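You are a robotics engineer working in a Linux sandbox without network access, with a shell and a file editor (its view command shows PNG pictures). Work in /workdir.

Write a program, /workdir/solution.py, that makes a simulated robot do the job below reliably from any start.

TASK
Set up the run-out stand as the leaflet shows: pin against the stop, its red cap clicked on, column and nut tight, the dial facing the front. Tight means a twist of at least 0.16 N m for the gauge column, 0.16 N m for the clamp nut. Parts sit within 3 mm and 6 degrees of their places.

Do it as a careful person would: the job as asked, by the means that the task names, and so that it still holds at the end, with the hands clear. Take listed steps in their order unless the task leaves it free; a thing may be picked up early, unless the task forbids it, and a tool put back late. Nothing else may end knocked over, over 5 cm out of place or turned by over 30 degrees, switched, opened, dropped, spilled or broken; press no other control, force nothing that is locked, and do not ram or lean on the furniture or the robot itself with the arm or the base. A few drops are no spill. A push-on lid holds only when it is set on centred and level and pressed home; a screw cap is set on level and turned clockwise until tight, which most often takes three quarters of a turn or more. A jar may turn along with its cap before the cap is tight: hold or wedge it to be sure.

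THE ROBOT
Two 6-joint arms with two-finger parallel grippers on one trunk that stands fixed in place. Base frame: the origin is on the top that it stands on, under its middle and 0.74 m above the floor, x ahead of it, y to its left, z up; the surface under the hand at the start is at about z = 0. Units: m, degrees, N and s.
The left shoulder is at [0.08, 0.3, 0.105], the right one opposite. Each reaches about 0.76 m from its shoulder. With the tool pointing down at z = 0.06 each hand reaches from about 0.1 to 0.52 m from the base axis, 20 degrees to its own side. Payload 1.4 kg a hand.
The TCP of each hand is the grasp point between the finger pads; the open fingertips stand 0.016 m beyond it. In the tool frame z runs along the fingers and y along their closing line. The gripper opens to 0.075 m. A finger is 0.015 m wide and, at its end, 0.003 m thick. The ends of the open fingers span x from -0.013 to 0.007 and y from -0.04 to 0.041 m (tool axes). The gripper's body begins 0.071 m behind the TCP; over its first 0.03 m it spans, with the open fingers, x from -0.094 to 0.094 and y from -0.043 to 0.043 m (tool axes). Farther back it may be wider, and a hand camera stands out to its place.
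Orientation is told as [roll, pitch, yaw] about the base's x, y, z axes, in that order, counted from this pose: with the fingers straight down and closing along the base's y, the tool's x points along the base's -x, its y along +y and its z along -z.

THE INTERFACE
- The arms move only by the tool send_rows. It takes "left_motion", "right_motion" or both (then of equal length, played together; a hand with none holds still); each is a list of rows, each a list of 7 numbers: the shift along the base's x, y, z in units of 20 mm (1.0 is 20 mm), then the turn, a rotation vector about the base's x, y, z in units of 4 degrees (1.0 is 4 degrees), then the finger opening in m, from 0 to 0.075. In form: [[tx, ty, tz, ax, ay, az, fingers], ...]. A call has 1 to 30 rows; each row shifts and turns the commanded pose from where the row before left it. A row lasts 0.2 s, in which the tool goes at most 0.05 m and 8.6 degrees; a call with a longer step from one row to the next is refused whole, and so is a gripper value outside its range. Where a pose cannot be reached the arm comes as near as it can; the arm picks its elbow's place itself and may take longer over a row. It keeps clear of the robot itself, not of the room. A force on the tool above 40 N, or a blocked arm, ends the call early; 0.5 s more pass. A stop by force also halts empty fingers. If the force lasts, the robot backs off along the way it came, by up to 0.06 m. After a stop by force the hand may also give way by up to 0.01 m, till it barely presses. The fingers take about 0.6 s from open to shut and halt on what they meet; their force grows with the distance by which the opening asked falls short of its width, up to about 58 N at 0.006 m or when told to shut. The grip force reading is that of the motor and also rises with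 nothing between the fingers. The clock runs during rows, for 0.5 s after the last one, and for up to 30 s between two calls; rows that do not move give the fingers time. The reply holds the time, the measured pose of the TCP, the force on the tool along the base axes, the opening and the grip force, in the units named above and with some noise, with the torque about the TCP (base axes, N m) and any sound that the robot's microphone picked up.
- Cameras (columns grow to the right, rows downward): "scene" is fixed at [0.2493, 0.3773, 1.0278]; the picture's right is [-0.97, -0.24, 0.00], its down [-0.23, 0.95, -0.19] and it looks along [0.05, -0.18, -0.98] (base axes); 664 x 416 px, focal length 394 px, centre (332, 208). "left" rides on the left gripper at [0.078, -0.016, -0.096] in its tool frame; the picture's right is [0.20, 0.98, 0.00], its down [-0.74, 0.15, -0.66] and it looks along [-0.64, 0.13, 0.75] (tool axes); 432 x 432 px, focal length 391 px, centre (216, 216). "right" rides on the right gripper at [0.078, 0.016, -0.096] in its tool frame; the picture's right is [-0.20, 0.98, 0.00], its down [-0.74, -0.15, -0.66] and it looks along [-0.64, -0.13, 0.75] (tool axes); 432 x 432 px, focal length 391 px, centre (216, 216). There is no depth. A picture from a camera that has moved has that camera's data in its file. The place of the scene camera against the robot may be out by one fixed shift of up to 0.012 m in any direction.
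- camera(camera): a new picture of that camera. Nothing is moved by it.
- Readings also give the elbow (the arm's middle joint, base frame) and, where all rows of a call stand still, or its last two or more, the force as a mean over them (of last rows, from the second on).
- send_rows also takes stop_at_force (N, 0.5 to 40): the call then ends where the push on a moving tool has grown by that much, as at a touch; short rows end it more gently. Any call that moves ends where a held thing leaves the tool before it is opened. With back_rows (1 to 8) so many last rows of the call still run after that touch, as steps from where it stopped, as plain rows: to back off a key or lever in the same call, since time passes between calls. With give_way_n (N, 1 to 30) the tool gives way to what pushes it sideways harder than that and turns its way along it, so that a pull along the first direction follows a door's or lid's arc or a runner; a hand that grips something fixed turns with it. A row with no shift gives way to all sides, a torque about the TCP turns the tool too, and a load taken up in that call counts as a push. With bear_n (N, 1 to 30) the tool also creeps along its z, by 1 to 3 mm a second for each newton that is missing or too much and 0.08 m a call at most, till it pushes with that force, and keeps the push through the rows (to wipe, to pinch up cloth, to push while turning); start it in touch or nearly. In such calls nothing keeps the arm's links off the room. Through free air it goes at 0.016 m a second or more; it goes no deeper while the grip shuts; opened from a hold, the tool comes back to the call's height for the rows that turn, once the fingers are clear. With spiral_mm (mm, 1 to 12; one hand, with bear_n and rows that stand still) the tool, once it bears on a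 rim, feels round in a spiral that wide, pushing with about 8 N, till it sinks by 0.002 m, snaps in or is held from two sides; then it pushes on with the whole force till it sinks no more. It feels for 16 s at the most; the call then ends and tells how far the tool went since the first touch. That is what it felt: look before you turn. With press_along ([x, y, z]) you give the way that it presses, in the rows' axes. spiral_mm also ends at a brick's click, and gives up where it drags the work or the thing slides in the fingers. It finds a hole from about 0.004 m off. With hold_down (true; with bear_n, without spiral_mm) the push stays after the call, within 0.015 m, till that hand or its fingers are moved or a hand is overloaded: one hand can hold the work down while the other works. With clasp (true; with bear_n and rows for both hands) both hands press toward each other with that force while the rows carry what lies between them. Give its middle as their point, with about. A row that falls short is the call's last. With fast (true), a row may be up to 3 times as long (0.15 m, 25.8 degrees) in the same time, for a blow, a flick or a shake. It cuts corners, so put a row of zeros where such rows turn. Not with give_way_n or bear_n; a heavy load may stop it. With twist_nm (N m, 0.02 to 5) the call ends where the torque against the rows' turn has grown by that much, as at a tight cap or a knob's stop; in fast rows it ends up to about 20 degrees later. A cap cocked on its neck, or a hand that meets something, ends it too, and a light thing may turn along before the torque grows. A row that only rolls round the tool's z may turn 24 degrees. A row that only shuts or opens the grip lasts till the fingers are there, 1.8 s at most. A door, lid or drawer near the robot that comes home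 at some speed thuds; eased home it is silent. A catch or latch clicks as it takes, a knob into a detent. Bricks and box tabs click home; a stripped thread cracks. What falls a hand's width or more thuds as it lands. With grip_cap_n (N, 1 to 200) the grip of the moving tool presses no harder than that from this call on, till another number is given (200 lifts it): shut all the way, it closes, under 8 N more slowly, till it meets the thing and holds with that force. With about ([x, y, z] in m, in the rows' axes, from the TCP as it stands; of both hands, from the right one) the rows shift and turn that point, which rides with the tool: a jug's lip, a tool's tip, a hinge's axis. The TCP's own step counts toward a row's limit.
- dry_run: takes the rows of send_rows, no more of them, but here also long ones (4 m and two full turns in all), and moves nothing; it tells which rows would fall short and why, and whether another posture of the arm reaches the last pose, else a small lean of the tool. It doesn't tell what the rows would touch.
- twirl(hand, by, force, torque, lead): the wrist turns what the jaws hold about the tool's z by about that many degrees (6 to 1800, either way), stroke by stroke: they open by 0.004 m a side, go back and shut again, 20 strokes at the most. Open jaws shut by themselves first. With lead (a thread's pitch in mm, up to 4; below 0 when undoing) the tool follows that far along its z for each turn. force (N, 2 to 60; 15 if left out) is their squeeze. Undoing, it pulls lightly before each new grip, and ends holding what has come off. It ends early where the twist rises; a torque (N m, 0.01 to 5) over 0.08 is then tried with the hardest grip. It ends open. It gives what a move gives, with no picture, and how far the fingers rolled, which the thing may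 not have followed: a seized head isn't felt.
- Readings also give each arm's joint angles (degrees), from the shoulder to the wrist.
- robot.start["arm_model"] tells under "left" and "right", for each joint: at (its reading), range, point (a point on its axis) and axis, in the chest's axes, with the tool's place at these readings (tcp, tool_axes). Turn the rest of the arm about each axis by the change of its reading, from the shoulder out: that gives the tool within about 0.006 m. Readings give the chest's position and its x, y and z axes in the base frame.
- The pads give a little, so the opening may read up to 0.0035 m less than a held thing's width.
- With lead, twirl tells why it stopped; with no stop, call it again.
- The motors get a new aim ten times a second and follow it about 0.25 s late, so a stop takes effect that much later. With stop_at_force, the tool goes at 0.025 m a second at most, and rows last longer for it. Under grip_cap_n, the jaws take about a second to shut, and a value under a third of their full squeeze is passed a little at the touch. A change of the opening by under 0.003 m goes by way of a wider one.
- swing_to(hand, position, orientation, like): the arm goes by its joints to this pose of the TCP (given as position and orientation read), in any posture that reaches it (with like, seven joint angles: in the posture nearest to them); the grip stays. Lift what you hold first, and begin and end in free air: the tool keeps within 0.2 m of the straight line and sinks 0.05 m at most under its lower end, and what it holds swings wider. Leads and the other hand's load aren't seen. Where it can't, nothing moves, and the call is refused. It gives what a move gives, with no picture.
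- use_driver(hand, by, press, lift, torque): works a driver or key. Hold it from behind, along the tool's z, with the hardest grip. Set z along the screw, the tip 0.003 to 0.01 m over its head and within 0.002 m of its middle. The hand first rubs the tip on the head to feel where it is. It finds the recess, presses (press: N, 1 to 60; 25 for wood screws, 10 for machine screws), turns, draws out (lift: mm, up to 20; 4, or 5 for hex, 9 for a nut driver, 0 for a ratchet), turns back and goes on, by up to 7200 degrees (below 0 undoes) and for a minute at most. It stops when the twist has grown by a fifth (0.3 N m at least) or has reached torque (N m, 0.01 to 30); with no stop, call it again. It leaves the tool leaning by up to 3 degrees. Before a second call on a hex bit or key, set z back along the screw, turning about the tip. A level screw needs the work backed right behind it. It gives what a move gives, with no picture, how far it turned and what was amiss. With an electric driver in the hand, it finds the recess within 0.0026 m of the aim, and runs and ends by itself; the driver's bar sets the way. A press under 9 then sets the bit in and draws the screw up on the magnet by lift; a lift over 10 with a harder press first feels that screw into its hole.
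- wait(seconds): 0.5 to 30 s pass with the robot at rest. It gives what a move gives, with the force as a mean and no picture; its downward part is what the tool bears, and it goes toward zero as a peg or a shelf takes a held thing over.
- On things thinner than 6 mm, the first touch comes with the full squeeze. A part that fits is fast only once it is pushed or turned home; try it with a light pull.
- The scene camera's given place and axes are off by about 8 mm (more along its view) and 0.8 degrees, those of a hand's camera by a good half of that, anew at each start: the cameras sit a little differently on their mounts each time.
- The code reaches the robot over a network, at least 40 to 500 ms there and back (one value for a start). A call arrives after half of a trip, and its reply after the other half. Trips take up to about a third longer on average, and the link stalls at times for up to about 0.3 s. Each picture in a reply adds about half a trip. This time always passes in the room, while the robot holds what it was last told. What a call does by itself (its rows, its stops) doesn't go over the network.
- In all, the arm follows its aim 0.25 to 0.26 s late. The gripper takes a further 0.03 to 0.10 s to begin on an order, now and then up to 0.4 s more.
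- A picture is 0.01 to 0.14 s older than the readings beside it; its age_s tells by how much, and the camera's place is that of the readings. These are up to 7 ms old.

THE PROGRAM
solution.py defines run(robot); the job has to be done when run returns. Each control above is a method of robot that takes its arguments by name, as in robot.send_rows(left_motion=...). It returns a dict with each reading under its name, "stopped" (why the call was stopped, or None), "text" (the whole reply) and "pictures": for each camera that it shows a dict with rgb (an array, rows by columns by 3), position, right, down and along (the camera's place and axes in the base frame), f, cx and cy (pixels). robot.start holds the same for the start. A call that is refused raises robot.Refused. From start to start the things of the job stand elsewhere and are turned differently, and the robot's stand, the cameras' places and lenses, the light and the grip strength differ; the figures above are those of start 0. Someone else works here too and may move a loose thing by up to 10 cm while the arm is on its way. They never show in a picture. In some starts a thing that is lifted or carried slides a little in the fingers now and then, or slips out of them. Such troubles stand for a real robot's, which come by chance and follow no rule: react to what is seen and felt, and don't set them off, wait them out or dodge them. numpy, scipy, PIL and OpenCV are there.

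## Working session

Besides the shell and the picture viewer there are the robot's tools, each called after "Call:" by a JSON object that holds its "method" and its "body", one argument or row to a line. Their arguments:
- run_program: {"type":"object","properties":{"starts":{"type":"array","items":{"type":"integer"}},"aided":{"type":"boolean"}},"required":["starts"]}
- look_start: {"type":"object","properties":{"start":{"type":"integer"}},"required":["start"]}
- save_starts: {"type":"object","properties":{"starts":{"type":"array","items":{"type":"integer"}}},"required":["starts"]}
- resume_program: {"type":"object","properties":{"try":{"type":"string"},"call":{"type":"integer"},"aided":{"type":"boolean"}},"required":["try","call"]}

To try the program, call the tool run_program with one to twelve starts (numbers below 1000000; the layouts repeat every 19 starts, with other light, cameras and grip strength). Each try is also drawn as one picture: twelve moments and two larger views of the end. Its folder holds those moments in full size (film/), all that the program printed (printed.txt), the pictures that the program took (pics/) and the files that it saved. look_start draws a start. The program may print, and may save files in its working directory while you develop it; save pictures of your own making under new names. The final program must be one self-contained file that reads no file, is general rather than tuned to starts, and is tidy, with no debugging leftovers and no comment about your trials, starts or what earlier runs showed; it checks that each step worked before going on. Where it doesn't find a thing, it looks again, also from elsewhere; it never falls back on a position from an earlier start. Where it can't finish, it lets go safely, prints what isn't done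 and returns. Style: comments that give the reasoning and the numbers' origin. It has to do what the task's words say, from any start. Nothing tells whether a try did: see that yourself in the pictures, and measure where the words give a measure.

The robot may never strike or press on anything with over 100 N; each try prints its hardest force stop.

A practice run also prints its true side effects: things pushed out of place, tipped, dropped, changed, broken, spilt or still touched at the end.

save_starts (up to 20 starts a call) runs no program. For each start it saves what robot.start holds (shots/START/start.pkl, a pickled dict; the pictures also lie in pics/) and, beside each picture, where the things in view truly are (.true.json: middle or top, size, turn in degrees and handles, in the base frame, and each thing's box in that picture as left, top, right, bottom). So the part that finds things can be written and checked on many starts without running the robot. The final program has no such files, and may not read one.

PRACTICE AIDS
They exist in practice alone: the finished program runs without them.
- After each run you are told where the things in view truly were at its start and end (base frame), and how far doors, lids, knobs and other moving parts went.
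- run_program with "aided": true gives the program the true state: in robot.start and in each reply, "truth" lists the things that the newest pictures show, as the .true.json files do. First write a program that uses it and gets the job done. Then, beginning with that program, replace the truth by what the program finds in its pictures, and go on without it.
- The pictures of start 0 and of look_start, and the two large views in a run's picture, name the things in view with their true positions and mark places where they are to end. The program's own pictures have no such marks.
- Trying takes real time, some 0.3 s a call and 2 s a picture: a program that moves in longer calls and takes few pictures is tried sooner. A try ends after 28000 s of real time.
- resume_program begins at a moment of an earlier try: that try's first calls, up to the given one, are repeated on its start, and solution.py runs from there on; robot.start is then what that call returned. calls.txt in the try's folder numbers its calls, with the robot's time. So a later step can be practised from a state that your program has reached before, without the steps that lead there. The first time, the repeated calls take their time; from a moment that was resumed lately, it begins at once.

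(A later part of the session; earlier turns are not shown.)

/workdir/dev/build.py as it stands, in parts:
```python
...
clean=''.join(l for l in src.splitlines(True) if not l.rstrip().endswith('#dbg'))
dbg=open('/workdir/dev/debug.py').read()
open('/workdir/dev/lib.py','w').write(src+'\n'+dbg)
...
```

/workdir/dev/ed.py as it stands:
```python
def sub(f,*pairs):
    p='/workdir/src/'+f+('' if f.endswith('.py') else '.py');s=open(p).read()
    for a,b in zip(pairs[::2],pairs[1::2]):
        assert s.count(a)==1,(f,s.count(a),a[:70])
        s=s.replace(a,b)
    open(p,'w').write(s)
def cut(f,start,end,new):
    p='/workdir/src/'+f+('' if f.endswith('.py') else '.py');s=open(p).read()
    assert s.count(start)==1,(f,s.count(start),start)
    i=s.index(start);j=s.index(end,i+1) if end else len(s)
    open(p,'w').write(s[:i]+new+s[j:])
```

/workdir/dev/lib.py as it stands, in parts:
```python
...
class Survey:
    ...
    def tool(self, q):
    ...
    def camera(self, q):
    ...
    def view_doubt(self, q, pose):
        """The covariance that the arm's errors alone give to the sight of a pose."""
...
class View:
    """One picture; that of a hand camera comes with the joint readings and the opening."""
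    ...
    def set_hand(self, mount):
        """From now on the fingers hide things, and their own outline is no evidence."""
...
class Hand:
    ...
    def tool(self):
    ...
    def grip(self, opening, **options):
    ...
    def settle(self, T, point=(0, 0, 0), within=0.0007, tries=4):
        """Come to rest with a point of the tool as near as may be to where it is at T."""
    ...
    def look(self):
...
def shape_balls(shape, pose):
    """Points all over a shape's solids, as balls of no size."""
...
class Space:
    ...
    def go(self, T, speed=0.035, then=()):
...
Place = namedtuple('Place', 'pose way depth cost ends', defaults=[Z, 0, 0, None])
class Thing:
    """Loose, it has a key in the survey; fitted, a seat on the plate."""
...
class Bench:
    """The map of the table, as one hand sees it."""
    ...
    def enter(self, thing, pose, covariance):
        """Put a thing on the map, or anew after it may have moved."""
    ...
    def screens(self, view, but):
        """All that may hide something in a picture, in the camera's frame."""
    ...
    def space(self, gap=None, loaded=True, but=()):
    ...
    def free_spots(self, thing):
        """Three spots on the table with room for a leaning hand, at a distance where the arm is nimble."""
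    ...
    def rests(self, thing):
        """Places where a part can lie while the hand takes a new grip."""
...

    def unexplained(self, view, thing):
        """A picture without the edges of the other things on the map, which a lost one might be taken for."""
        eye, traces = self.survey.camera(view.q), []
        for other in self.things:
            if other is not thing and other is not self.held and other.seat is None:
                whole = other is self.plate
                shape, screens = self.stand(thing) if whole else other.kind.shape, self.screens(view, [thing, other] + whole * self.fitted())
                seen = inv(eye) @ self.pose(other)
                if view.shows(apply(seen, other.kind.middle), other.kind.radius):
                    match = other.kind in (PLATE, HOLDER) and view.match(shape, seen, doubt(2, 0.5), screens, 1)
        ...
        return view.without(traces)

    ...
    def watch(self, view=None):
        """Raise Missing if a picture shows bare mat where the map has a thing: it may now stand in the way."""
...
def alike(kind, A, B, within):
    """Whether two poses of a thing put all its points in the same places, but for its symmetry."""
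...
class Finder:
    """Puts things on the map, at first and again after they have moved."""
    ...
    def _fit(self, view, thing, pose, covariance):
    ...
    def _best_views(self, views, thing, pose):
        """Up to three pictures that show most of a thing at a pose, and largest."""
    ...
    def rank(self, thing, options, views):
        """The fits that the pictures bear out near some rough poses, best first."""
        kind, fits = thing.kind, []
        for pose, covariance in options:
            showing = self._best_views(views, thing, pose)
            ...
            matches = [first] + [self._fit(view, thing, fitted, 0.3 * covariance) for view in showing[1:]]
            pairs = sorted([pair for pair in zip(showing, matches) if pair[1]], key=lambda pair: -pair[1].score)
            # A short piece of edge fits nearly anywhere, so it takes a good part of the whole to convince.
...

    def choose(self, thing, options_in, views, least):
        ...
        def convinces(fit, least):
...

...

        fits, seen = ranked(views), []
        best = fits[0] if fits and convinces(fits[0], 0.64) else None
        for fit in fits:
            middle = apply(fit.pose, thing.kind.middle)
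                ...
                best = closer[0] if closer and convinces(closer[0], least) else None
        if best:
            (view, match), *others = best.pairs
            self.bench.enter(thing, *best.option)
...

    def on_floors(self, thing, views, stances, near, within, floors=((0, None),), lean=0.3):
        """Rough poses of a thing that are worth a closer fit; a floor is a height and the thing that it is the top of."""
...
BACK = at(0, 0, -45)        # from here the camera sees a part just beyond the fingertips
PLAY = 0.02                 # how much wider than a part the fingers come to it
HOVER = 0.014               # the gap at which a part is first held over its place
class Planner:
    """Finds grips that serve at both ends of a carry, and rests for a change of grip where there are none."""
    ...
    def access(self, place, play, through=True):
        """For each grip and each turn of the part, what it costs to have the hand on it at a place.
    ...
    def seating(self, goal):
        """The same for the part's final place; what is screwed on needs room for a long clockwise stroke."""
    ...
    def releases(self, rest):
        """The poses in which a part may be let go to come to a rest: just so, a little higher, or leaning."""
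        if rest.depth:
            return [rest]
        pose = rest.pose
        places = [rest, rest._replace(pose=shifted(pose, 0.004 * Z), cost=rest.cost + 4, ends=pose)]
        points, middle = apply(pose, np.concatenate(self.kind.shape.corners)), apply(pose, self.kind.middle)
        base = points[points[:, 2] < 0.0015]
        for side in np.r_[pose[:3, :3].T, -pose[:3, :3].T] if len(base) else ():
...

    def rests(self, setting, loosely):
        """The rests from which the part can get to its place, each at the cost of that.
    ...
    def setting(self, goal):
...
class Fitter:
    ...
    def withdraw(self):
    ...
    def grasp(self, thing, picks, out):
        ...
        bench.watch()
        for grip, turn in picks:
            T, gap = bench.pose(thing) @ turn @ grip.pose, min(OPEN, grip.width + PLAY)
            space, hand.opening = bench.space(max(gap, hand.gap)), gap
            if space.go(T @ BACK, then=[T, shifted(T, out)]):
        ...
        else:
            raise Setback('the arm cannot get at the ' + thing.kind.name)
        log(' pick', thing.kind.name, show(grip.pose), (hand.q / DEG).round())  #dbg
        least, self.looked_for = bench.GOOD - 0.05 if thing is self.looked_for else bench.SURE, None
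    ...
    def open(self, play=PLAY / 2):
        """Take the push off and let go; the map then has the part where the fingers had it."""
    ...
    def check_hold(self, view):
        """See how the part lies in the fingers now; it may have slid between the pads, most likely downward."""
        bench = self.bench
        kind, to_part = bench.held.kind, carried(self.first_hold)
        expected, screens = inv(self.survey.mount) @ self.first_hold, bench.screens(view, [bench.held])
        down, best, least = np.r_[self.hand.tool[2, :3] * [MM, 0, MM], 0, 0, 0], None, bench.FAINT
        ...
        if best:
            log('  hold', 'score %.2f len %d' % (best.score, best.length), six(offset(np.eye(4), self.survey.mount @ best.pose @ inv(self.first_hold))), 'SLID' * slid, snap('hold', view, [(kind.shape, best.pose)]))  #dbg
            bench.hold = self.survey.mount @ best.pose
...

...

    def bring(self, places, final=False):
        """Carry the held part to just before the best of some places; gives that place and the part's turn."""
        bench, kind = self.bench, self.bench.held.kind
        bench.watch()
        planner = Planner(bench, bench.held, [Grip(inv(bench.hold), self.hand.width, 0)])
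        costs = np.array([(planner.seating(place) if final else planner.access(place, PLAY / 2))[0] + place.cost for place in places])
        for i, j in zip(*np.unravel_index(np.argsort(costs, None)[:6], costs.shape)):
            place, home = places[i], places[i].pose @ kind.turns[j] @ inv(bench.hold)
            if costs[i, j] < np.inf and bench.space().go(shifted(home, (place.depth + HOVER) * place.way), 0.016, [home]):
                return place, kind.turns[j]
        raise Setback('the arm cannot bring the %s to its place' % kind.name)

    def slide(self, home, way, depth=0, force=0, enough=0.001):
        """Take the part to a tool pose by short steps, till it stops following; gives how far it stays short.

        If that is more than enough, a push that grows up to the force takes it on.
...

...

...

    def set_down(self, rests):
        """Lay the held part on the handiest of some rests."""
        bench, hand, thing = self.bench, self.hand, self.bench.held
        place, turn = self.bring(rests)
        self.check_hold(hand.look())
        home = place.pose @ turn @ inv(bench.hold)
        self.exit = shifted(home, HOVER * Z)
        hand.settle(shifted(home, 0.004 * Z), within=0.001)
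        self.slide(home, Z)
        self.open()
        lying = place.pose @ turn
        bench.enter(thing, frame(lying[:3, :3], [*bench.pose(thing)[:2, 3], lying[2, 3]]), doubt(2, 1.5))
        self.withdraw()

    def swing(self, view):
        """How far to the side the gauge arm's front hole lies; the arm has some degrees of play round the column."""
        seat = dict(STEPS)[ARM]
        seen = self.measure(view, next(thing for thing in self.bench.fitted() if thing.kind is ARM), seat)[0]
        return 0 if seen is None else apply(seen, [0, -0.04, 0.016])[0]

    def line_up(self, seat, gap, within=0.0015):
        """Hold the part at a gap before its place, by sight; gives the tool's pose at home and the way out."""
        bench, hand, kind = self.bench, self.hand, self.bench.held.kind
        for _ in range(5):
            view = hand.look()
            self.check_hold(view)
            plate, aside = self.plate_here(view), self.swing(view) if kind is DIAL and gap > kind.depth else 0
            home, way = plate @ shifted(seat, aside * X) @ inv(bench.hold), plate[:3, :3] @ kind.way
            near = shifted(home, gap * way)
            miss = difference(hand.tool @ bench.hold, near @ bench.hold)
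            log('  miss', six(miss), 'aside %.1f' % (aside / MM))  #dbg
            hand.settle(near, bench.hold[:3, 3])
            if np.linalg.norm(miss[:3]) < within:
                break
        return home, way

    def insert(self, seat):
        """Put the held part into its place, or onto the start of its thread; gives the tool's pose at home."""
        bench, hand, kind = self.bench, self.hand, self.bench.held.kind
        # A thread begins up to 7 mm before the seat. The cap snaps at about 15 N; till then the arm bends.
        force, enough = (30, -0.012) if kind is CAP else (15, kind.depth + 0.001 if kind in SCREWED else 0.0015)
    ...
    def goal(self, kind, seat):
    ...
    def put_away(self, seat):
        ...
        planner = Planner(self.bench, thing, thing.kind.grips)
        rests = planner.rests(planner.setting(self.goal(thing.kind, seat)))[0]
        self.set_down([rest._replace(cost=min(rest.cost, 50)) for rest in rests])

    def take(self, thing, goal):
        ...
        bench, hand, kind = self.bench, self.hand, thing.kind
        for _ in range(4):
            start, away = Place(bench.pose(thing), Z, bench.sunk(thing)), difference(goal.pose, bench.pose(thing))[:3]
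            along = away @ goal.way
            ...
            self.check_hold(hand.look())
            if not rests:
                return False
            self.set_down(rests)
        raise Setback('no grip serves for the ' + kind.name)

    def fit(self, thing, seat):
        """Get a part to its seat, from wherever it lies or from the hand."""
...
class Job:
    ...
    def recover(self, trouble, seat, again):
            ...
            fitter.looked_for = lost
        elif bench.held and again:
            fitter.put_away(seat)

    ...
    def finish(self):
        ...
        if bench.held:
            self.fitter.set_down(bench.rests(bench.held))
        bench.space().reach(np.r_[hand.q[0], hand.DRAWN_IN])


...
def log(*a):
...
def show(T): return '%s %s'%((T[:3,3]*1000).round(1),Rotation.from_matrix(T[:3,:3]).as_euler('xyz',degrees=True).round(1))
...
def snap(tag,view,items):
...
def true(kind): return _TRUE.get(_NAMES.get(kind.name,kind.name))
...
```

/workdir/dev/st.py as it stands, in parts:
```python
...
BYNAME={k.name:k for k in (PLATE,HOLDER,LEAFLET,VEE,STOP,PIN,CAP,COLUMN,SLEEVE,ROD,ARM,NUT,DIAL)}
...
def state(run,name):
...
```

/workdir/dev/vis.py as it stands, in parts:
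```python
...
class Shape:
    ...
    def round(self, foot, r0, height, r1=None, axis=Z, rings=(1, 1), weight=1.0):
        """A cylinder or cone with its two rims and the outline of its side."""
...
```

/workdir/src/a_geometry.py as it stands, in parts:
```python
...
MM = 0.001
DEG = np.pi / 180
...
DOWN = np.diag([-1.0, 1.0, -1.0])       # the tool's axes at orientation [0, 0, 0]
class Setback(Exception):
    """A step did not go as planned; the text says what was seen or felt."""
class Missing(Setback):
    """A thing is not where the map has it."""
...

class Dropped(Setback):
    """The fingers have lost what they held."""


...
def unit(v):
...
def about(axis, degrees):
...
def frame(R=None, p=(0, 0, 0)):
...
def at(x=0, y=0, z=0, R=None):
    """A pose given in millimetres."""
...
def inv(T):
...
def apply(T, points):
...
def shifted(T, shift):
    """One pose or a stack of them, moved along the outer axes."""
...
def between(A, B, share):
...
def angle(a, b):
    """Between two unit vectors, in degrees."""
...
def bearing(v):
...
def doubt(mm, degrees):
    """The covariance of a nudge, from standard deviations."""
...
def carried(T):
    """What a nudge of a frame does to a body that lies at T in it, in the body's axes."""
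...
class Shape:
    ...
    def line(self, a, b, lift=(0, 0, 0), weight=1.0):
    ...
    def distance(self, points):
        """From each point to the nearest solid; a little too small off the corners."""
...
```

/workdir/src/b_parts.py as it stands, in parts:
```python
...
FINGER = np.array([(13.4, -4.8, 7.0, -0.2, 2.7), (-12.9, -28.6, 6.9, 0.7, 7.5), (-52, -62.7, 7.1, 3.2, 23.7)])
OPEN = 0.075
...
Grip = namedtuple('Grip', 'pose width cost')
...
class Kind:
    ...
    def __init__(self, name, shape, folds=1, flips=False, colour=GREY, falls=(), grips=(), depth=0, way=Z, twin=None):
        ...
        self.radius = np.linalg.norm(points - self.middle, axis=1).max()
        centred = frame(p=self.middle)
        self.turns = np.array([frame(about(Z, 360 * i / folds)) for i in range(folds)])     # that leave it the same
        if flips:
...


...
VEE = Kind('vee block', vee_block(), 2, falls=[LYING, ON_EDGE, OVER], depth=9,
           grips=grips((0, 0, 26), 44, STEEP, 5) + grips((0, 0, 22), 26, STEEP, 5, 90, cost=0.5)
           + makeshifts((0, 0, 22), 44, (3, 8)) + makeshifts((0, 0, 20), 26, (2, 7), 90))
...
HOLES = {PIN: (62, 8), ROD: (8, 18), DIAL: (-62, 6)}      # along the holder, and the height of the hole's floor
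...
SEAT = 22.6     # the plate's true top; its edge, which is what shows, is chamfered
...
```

```bash
cd /workdir; python - <<'E'
import sys,re; sys.path.insert(0,'/workdir/dev')
from ed import *
sub('b_parts',"""        centred = frame(p=self.middle)
""","""        volumes = [ConvexHull(corners).volume for corners in shape.corners]
        self.balance = np.average([corners.mean(0) for corners in shape.corners], 0, volumes)
        centred = frame(p=self.middle)
""")
sub('h_fitter',"apply(pose, self.kind.middle)\n        base","apply(pose, self.kind.balance)\n        base",
"""        for grip, turn in picks:
            T, gap = bench.pose(thing) @ turn @ grip.pose, min(OPEN, grip.width + PLAY)
""","""        for grip, turn, play in picks:
            T, gap = bench.pose(thing) @ turn @ grip.pose, min(OPEN, grip.width + play)
""",
"""            raise Setback('the arm cannot get at the ' + thing.kind.name)
""","""            raise Cornered(thing)
""",
"""            if np.linalg.norm(miss[:3]) < within:
""","""            if np.linalg.norm(miss[:3]) < within:
""",
"""            hand.settle(near, bench.hold[:3, 3])
""","""            if np.linalg.norm(miss[3:]) > 12 * DEG or not bench.space(loaded=False).cost(np.array([[near]]))[0] < np.inf:
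                raise Setback('the %s has turned in the fingers' % kind.name)
            hand.settle(near, bench.hold[:3, 3])
""")
cut('h_fitter',"        kind, to_part = bench.held.kind, carried(self.first_hold)\n","        if best:\n",'''        kind, screens = bench.held.kind, bench.screens(view, [bench.held])
        down, best, least = np.r_[self.hand.tool[2, :3] * [MM, 0, MM], 0, 0, 0], None, bench.FAINT
        firm, loose = (doubt([mm, 0.4, mm], [0.7, degrees, 0.7]) + sunk ** 2 * np.outer(down, down)
                       for mm, degrees, sunk in ((0.8, 1.5, 1), (2.5, 7, 4)))
        # Each further possibility has to fit clearly better than the one before.
        for hold, spread in [(self.first_hold, firm), (self.first_hold, loose)] + [(self.first_hold @ twin, firm) for twin in kind.twins]:
            expected = inv(self.survey.mount) @ hold
            match = view.match(kind.shape, expected, carried(hold) @ spread @ carried(hold).T, screens)
            if match and match.score > least:
                best, least, slid = match, match.score + 0.06, spread is loose or hold is not self.first_hold
''')
sub('h_fitter',"'SLID' * slid, snap(","'SLID' * slid, 'tilt %.1f z %.1f' % (angle((self.survey.camera(view.q) @ best.pose)[:3, 2], Z), apply(self.survey.camera(view.q) @ best.pose, kind.middle)[2] / MM), [(t[2], round(t[0][2] / MM)) for t in true(kind) or []], snap(")
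cut('h_fitter',"    def bring(self","    def slide(self",'''    def bring(self, places, final=False):
        """Carry the held part to just before the best of some places; gives that place and the part's turn."""
        bench, kind = self.bench, self.bench.held.kind
        bench.watch()
        planner = Planner(bench, bench.held, [Grip(inv(bench.hold), self.hand.width, 0)])
        places = places if final else [place for rest in places for place in planner.releases(rest)]
        costs = [(planner.seating(place) if final else planner.access(place, PLAY / 2))[0] + place.cost for place in places]
        costs = np.reshape(costs, (len(places), len(kind.turns)))
        for i, j in zip(*np.unravel_index(np.argsort(costs, None)[:6], costs.shape)):
            place, home = places[i], places[i].pose @ kind.turns[j] @ inv(bench.hold)
            if costs[i, j] < np.inf and bench.space().go(shifted(home, (place.depth + HOVER) * place.way), 0.016, [home]):
                return place, kind.turns[j]
        raise Setback('the arm cannot bring the %s to its place' % kind.name)

''')
cut('h_fitter',"    def set_down(self","    def swing(self",'''    def set_down(self, rests):
        """Lay the held part on the handiest of some rests or, failing that, on the table in any way that it can."""
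        bench, hand, thing = self.bench, self.hand, self.bench.held
        place, turn = self.bring([*rests, *bench.makeshift_rests()])
        log('  set down', show(place.pose), place.ends is not None, 'cost %.0f' % place.cost)  #dbg
        if place.depth:
            self.insert(inv(bench.pose(bench.plate)) @ place.pose)
        else:
            home = place.pose @ turn @ inv(bench.hold)
            self.check_hold(hand.look())
            # A part that has slid a little goes down as the hand is; it rights itself.
            lowest = [apply(pose, np.concatenate(thing.kind.shape.corners))[:, 2].min() for pose in (place.pose, home @ bench.hold)]
            home = shifted(home, (lowest[0] - lowest[1]) * Z)
            self.exit = shifted(home, HOVER * Z)
            hand.settle(shifted(home, 0.004 * Z), within=0.001)
            self.slide(home, Z)
        self.open()
        lying = (place.pose if place.ends is None else place.ends) @ turn
        shift = apply(bench.pose(thing), thing.kind.middle) - apply(place.pose @ turn, thing.kind.middle)
        bench.enter(thing, shifted(lying, shift * [1, 1, 0]), doubt(2, 1.5) if place.ends is None else doubt(4, 4))
        self.withdraw()

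    def shove(self, thing):
        """With the shut fingertips, push a part that the fingers cannot get round out into the open."""
        bench, hand, pose = self.bench, self.hand, self.bench.pose(thing)
        points, middle = shape_balls(thing.kind.shape, pose)[:, :3], apply(pose, thing.kind.balance)
        floor, obstacles, options = max(0, points[:, 2].min()), bench.obstacles([thing]), []
        points[:, 2] = np.maximum(points[:, 2], floor + 0.012)      # so that what it lies on counts as no obstacle
        around, beside = bench.space(0), bench.space(0, but=[thing])
        along = bearing(max(pose[:3, :3].T, key=lambda axis: np.ptp(points[:, :2] @ axis[:2])))
        for way in (about(Z, along + heading)[:, 0] for heading in range(0, 360, 30)):
            lengths = np.arange(0, 0.081, 0.01)
            room = np.array([obstacles.distance(points + length * way) for length in lengths])
            free = np.cumprod(room.min(1) > min(room[0].min(), 0.003) - 0.001)
            worth = free * (np.minimum(room, 0.02).mean(1) / 0.002 - 20 * lengths + 20)
            behind = np.arange(0.1, 0, -0.002)
            touch = behind[(thing.kind.shape.distance(apply(inv(pose), middle - behind[:, None] * way)) < 0.001).argmax()]
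            for roll, lean in itertools.product(range(-90, 91, 30), (0, 25)) if worth.argmax() > 1 else ():
                R = about(Z, bearing(middle - hand.arm.foot)) @ about(Y, -lean) @ about(Z, roll) @ DOWN
                first = frame(R, [*(middle - (touch + 0.014) * way)[:2], floor + 0.006]) @ at(0, 0, -FINGER[0, 0])
                last = shifted(first, (0.008 + lengths[worth.argmax()]) * way)
                cost = around.cost(np.array([[first @ BACK, first @ at(0, 0, -20), first]]), 0.004)[0]
                cost += beside.cost(np.array([[between(first, last, 0.5), last, last @ BACK]]), 0.004)[0]
                options += [(cost - worth.max(), first, last)] * int(cost < np.inf)
        for _, first, last in sorted(options, key=lambda option: option[0])[:5]:
            space, hand.opening = bench.space(), 0
            if space.go(first @ BACK, then=[first, last]):
                log('  shove', show(first), (last - first)[:3, 3] / MM)  #dbg
                bench.enter(thing, shifted(pose, 0.7 * (last - first)[:3, 3]), doubt(10, 10))
                self.exit = first @ BACK
                hand.line(first, 0.004, stop_at_force=12)
                try:
                    hand.line(last, 0.003, stop_at_force=15)
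                finally:
                    self.exit = shifted(hand.tool @ BACK, 0.008 * unit(first[:3, 3] - last[:3, 3]))
                raise Missing(thing)
        raise Setback('the arm cannot get at the ' + thing.kind.name)

''')
sub('h_fitter',"""        rests = planner.rests(planner.setting(self.goal(thing.kind, seat)))[0]
        self.set_down([rest._replace(cost=min(rest.cost, 50)) for rest in rests])
""","""        self.set_down(planner.rests(planner.setting(self.goal(thing.kind, seat)), False)[0])
""",
"        for _ in range(4):\n            start, away","        for _ in range(6):\n            start, away",
"""            if not rests:
                return False
            self.set_down(rests)
""","""            if rests == []:
                return False
            self.set_down(bench.rests(thing) if rests is None else rests)
""")
sub('f_bench',"""    def unexplained(""",'''    def makeshift_rests(self):
        """Poses just over the table for the held part, in which the hand needs hardly lean."""
        corners, places = np.concatenate(self.held.kind.shape.corners), []
        for spot, lean, height in itertools.product(self.free_spots(self.held), (0, 25), (0.002, 0.008, 0.016)):
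            R = about(Z, bearing(spot - self.hand.arm.foot)) @ about(Y, -lean) @ DOWN @ self.hold[:3, :3]
            pose = frame(R, spot - R @ self.held.kind.middle * [1, 1, 0] + (height - (corners @ R[2]).min()) * Z)
            places.append(Place(pose, cost=100 + height / MM, ends=pose))
        return places

    def unexplained(''')
sub('h_fitter',"        if rest.depth:\n            return [rest]","        if rest.depth or rest.ends is not None:\n            return [rest]")
sub('a_geometry',"class Dropped(Setback):",'''class Cornered(Setback):
    """The fingers cannot get round a thing where it lies."""

    def __init__(self, thing):
        super().__init__('no grip on the %s is within reach' % thing.kind.name)
        self.cornered = thing


class Dropped(Setback):''')
sub('i_job',"""        elif bench.held and again:
""","""        elif isinstance(trouble, Cornered) and again:
            fitter.shove(trouble.cornered)
        elif bench.held and again:
""","self.fitter.set_down(bench.rests(bench.held))","self.fitter.set_down(bench.rests(bench.held))")
# ---- finder: twins, chained views
cut('g_finder',"        kind, fits = thing.kind, []\n","            pairs = sorted(",'''        kind, fits, options = thing.kind, [], list(options)
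        for pose, covariance in options:
            showing = self._best_views(views, thing, pose)
            first = showing and self._fit(showing[0], thing, pose, covariance)
            if not first or first.score < Bench.GOOD - 0.05:
                continue
            fitted = self.survey.camera(showing[0].q) @ first.pose
            if any(alike(kind, fitted, fit.pose, 0.002) for fit in fits):
                continue
            if first.score > Bench.SURE and len(options) < 30:
                options += [(fitted @ twin, doubt(1.5, 1)) for twin in kind.twins]
            # The other pictures have to show it at a pose that agrees with the first.
            left = np.linalg.inv(np.linalg.inv(covariance) + 0.05 * first.H) + self.survey.view_doubt(showing[0].q, fitted)
            matches = [first] + [self._fit(view, thing, fitted, left) for view in showing[1:]]
''')
sub('g_finder',"""        best = fits[0] if fits and convinces(fits[0], 0.64) else None
""","""        rival = fits[1].belief + 0.04 if fits[1:] and thing.kind.twins and not alike(thing.kind, fits[0].pose, fits[1].pose, 0.005) else 0
        best = fits[0] if fits and convinces(fits[0], max(0.64, rival)) else None
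""")
E
grep -n "class Missing" -B5 -A16 src/a_geometry.py | grep -v "^--" | sed -n 5,14p; python dev/build.py --lib; cat > dev/t21.py <<'E'
"""replay saved searches: t21.py RUN"""
from st import *
import glob
lib.snap=lambda *a:0
for f in sorted(glob.glob('/workdir/runs/%s*/lost_*.pkl'%sys.argv[1]))[int(sys.argv[2])::int(sys.argv[3])]:
    run,name=f.split('/')[-2],f.split('/')[-1][:-4]
    b,D=state(run,name);L=[];lib.log=lambda *a:L.append(a)
    b.survey.errors=D['errors'];kind=BYNAME[D['kind']];th=Thing(kind);fi=Finder(b,np.array([.3,0,0]))
    b.survey.view_doubt=lambda q,p:doubt(0.8,0.25)
    views=[]
    for p,q,g in D['views'][:int(sys.argv[4])]: v=View(p,q,g);v.set_hand(b.survey.mount);views.append(v)
    t0=time.time();views=[b.unexplained(v,th) for v in views];t1=time.time()
    stances,floors=kind.stances[kind in HOLES:],[(0,None),(MM*SEAT,b.plate)]
    op=fi.on_floors(th,views,stances,D['last'][:3,3],0.17,floors);t2=time.time();fits=fi.rank(th,op,views)
    print(run[4:],kind.name,len(views),'%.0f+%.0f+%.0fs'%(t1-t0,t2-t1,time.time()-t2),[(round(float(x.belief),2),*(apply(x.pose,kind.middle)*1e3).round().astype(int).tolist(),round(angle(x.pose[:3,2],Z))) for x in fits[:2]],'T',[(*[round(c*1e3) for c in t[0]],t[2]) for t in D['true'] if t[0][2]!=0.043 or kind is not VEE][-2:],flush=True)
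E
cd dev; export OMP_NUM_THREADS=1; (timeout 560 python t21.py 021 0 2 2 > ../tmp/mc1 2>&1 &); timeout 560 python t21.py 021 1 2 2; sleep 20; cat ../tmp/mc1
```

```text
22-
23:class Missing(Setback):
24-    """A thing is not where the map has it."""
25-
26-    def __init__(self, thing):
27-        super().__init__('the %s is not where it was' % thing.kind.name)
28-        self.thing = thing
29-
30-
31-class Cornered(Setback):
start0 red cap 2 0+4+2s [(0.71, 229, 26, 17, 128), (0.54, 228, 27, 17, 128)] T [(218, 22, 18, 128)]
start0 red cap 2 0+4+2s [(0.74, 229, 27, 17, 128), (0.55, 227, 25, 18, 128)] T [(218, 22, 18, 128)]
start0 clamp nut 2 1+10+3s [(0.6, 180, 57, 10, 0), (0.59, 181, 54, 13, 52)] T [(172, 52, 14, 37)]
start10 vee block 2 0+35+3s [(0.69, 321, -122, 36, 90), (0.54, 322, -122, 36, 90)] T [(318, -117, 36, 90)]
start10 end stop 2 1+1+1s [(0.74, 271, -131, 31, 0)] T [(267, -126, 31, 0)]
start10 gauge arm 2 1+25+6s [(0.7, 440, -203, 38, 90), (0.7, 440, -201, 38, 89)] T [(437, -195, 38, 90)]
start14 vee block 2 0+42+2s [(0.62, 254, -97, 13, 90), (0.49, 254, -97, 13, 90)] T [(259, -93, 13, 90), (168, -80, 20, 0)]
start14 height sleeve 2 0+1+1s [(0.71, 493, -297, 12, 90), (0.43, 492, -297, 12, 90)] T [(502, -291, 12, 90)]
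start14 gauge arm 2 1+12+5s [(0.77, 353, -407, 8, 0), (0.77, 354, -407, 6, 0)] T [(363, -402, 8, 0)]
start2 vee block 2 0+31+3s [(0.62, 319, 370, 13, 90), (0.43, 318, 370, 13, 90)] T [(322, 372, 13, 90), (341, 502, 20, 0)]
start2 test pin 2 0+4+3s [(0.67, 400, 149, 6, 90), (0.64, 402, 160, 6, 90)] T [(403, 151, 6, 90)]
start6 vee block 2 0+32+3s [(0.65, 256, 258, 22, 90), (0.57, 256, 258, 22, 90)] T [(260, 254, 22, 90)]
start0 vee block 2 0+41+3s [(0.71, 228, 258, 20, 1), (0.6, 228, 258, 20, 179)] T [(221, 252, 20, 0)]
start0 red cap 2 0+3+2s [(0.72, 228, 26, 17, 128), (0.63, 227, 25, 17, 128)] T [(218, 22, 18, 128)]
start0 gauge arm 2 0+16+4s [(0.76, 156, 100, 8, 0), (0.54, 155, 99, 9, 3)] T [(145, 96, 8, 0)]
start0 clamp nut 2 1+25+3s [(0.72, 238, 42, 13, 52), (0.53, 237, 42, 16, 90)] T [(228, 38, 13, 52)]
start10 vee block 2 0+15+3s [(0.65, 189, -155, 20, 1), (0.56, 189, -155, 20, 180)] T [(187, -149, 20, 0)]
start10 test pin 2 1+4+3s [(0.54, 247, -208, 6, 90), (0.52, 243, -206, 6, 90)] T [(240, -206, 6, 90)]
start14 height sleeve 2 0+0+0s [] T [(579, -399, 25, 0)]
start14 vee block 2 0+36+3s [(0.72, 357, -243, 42, 0), (0.72, 359, -244, 43, 0)] T []
start14 guide rod 2 1+4+1s [(0.83, 285, -134, 28, 90), (0.63, 282, -134, 27, 90)] T [(290, -129, 28, 90)]
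start14 dial gauge 2 1+9+2s [(0.64, 269, 74, 10, 90), (0.59, 273, 71, 10, 90)] T [(274, 78, 10, 90)]
start2 end stop 2 0+1+1s [(0.69, 381, 425, 8, 90)] T [(385, 427, 8, 90)]
start3 end stop 2 0+1+1s [(0.7, 376, 477, 8, 90), (0.53, 377, 474, 8, 90)] T [(380, 475, 8, 90)]
start6 test pin 2 1+6+2s [(0.48, 475, 158, 6, 90), (0.47, 469, 121, 6, 90)] T [(466, 116, 6, 90)]
```

```bash
cd /workdir && ls && wc -l src/*.py && ls runs | tail -5
```

```text
dev
pics
runs
shots
solution.py
src
start0
tmp
   266 src/a_geometry.py
   204 src/b_parts.py
   172 src/c_arm.py
   205 src/d_view.py
   393 src/e_hand.py
   190 src/f_bench.py
   350 src/g_finder.py
   497 src/h_fitter.py
   111 src/i_job.py
  2388 total
021_start10
021_start14
021_start2
021_start3
021_start6
```

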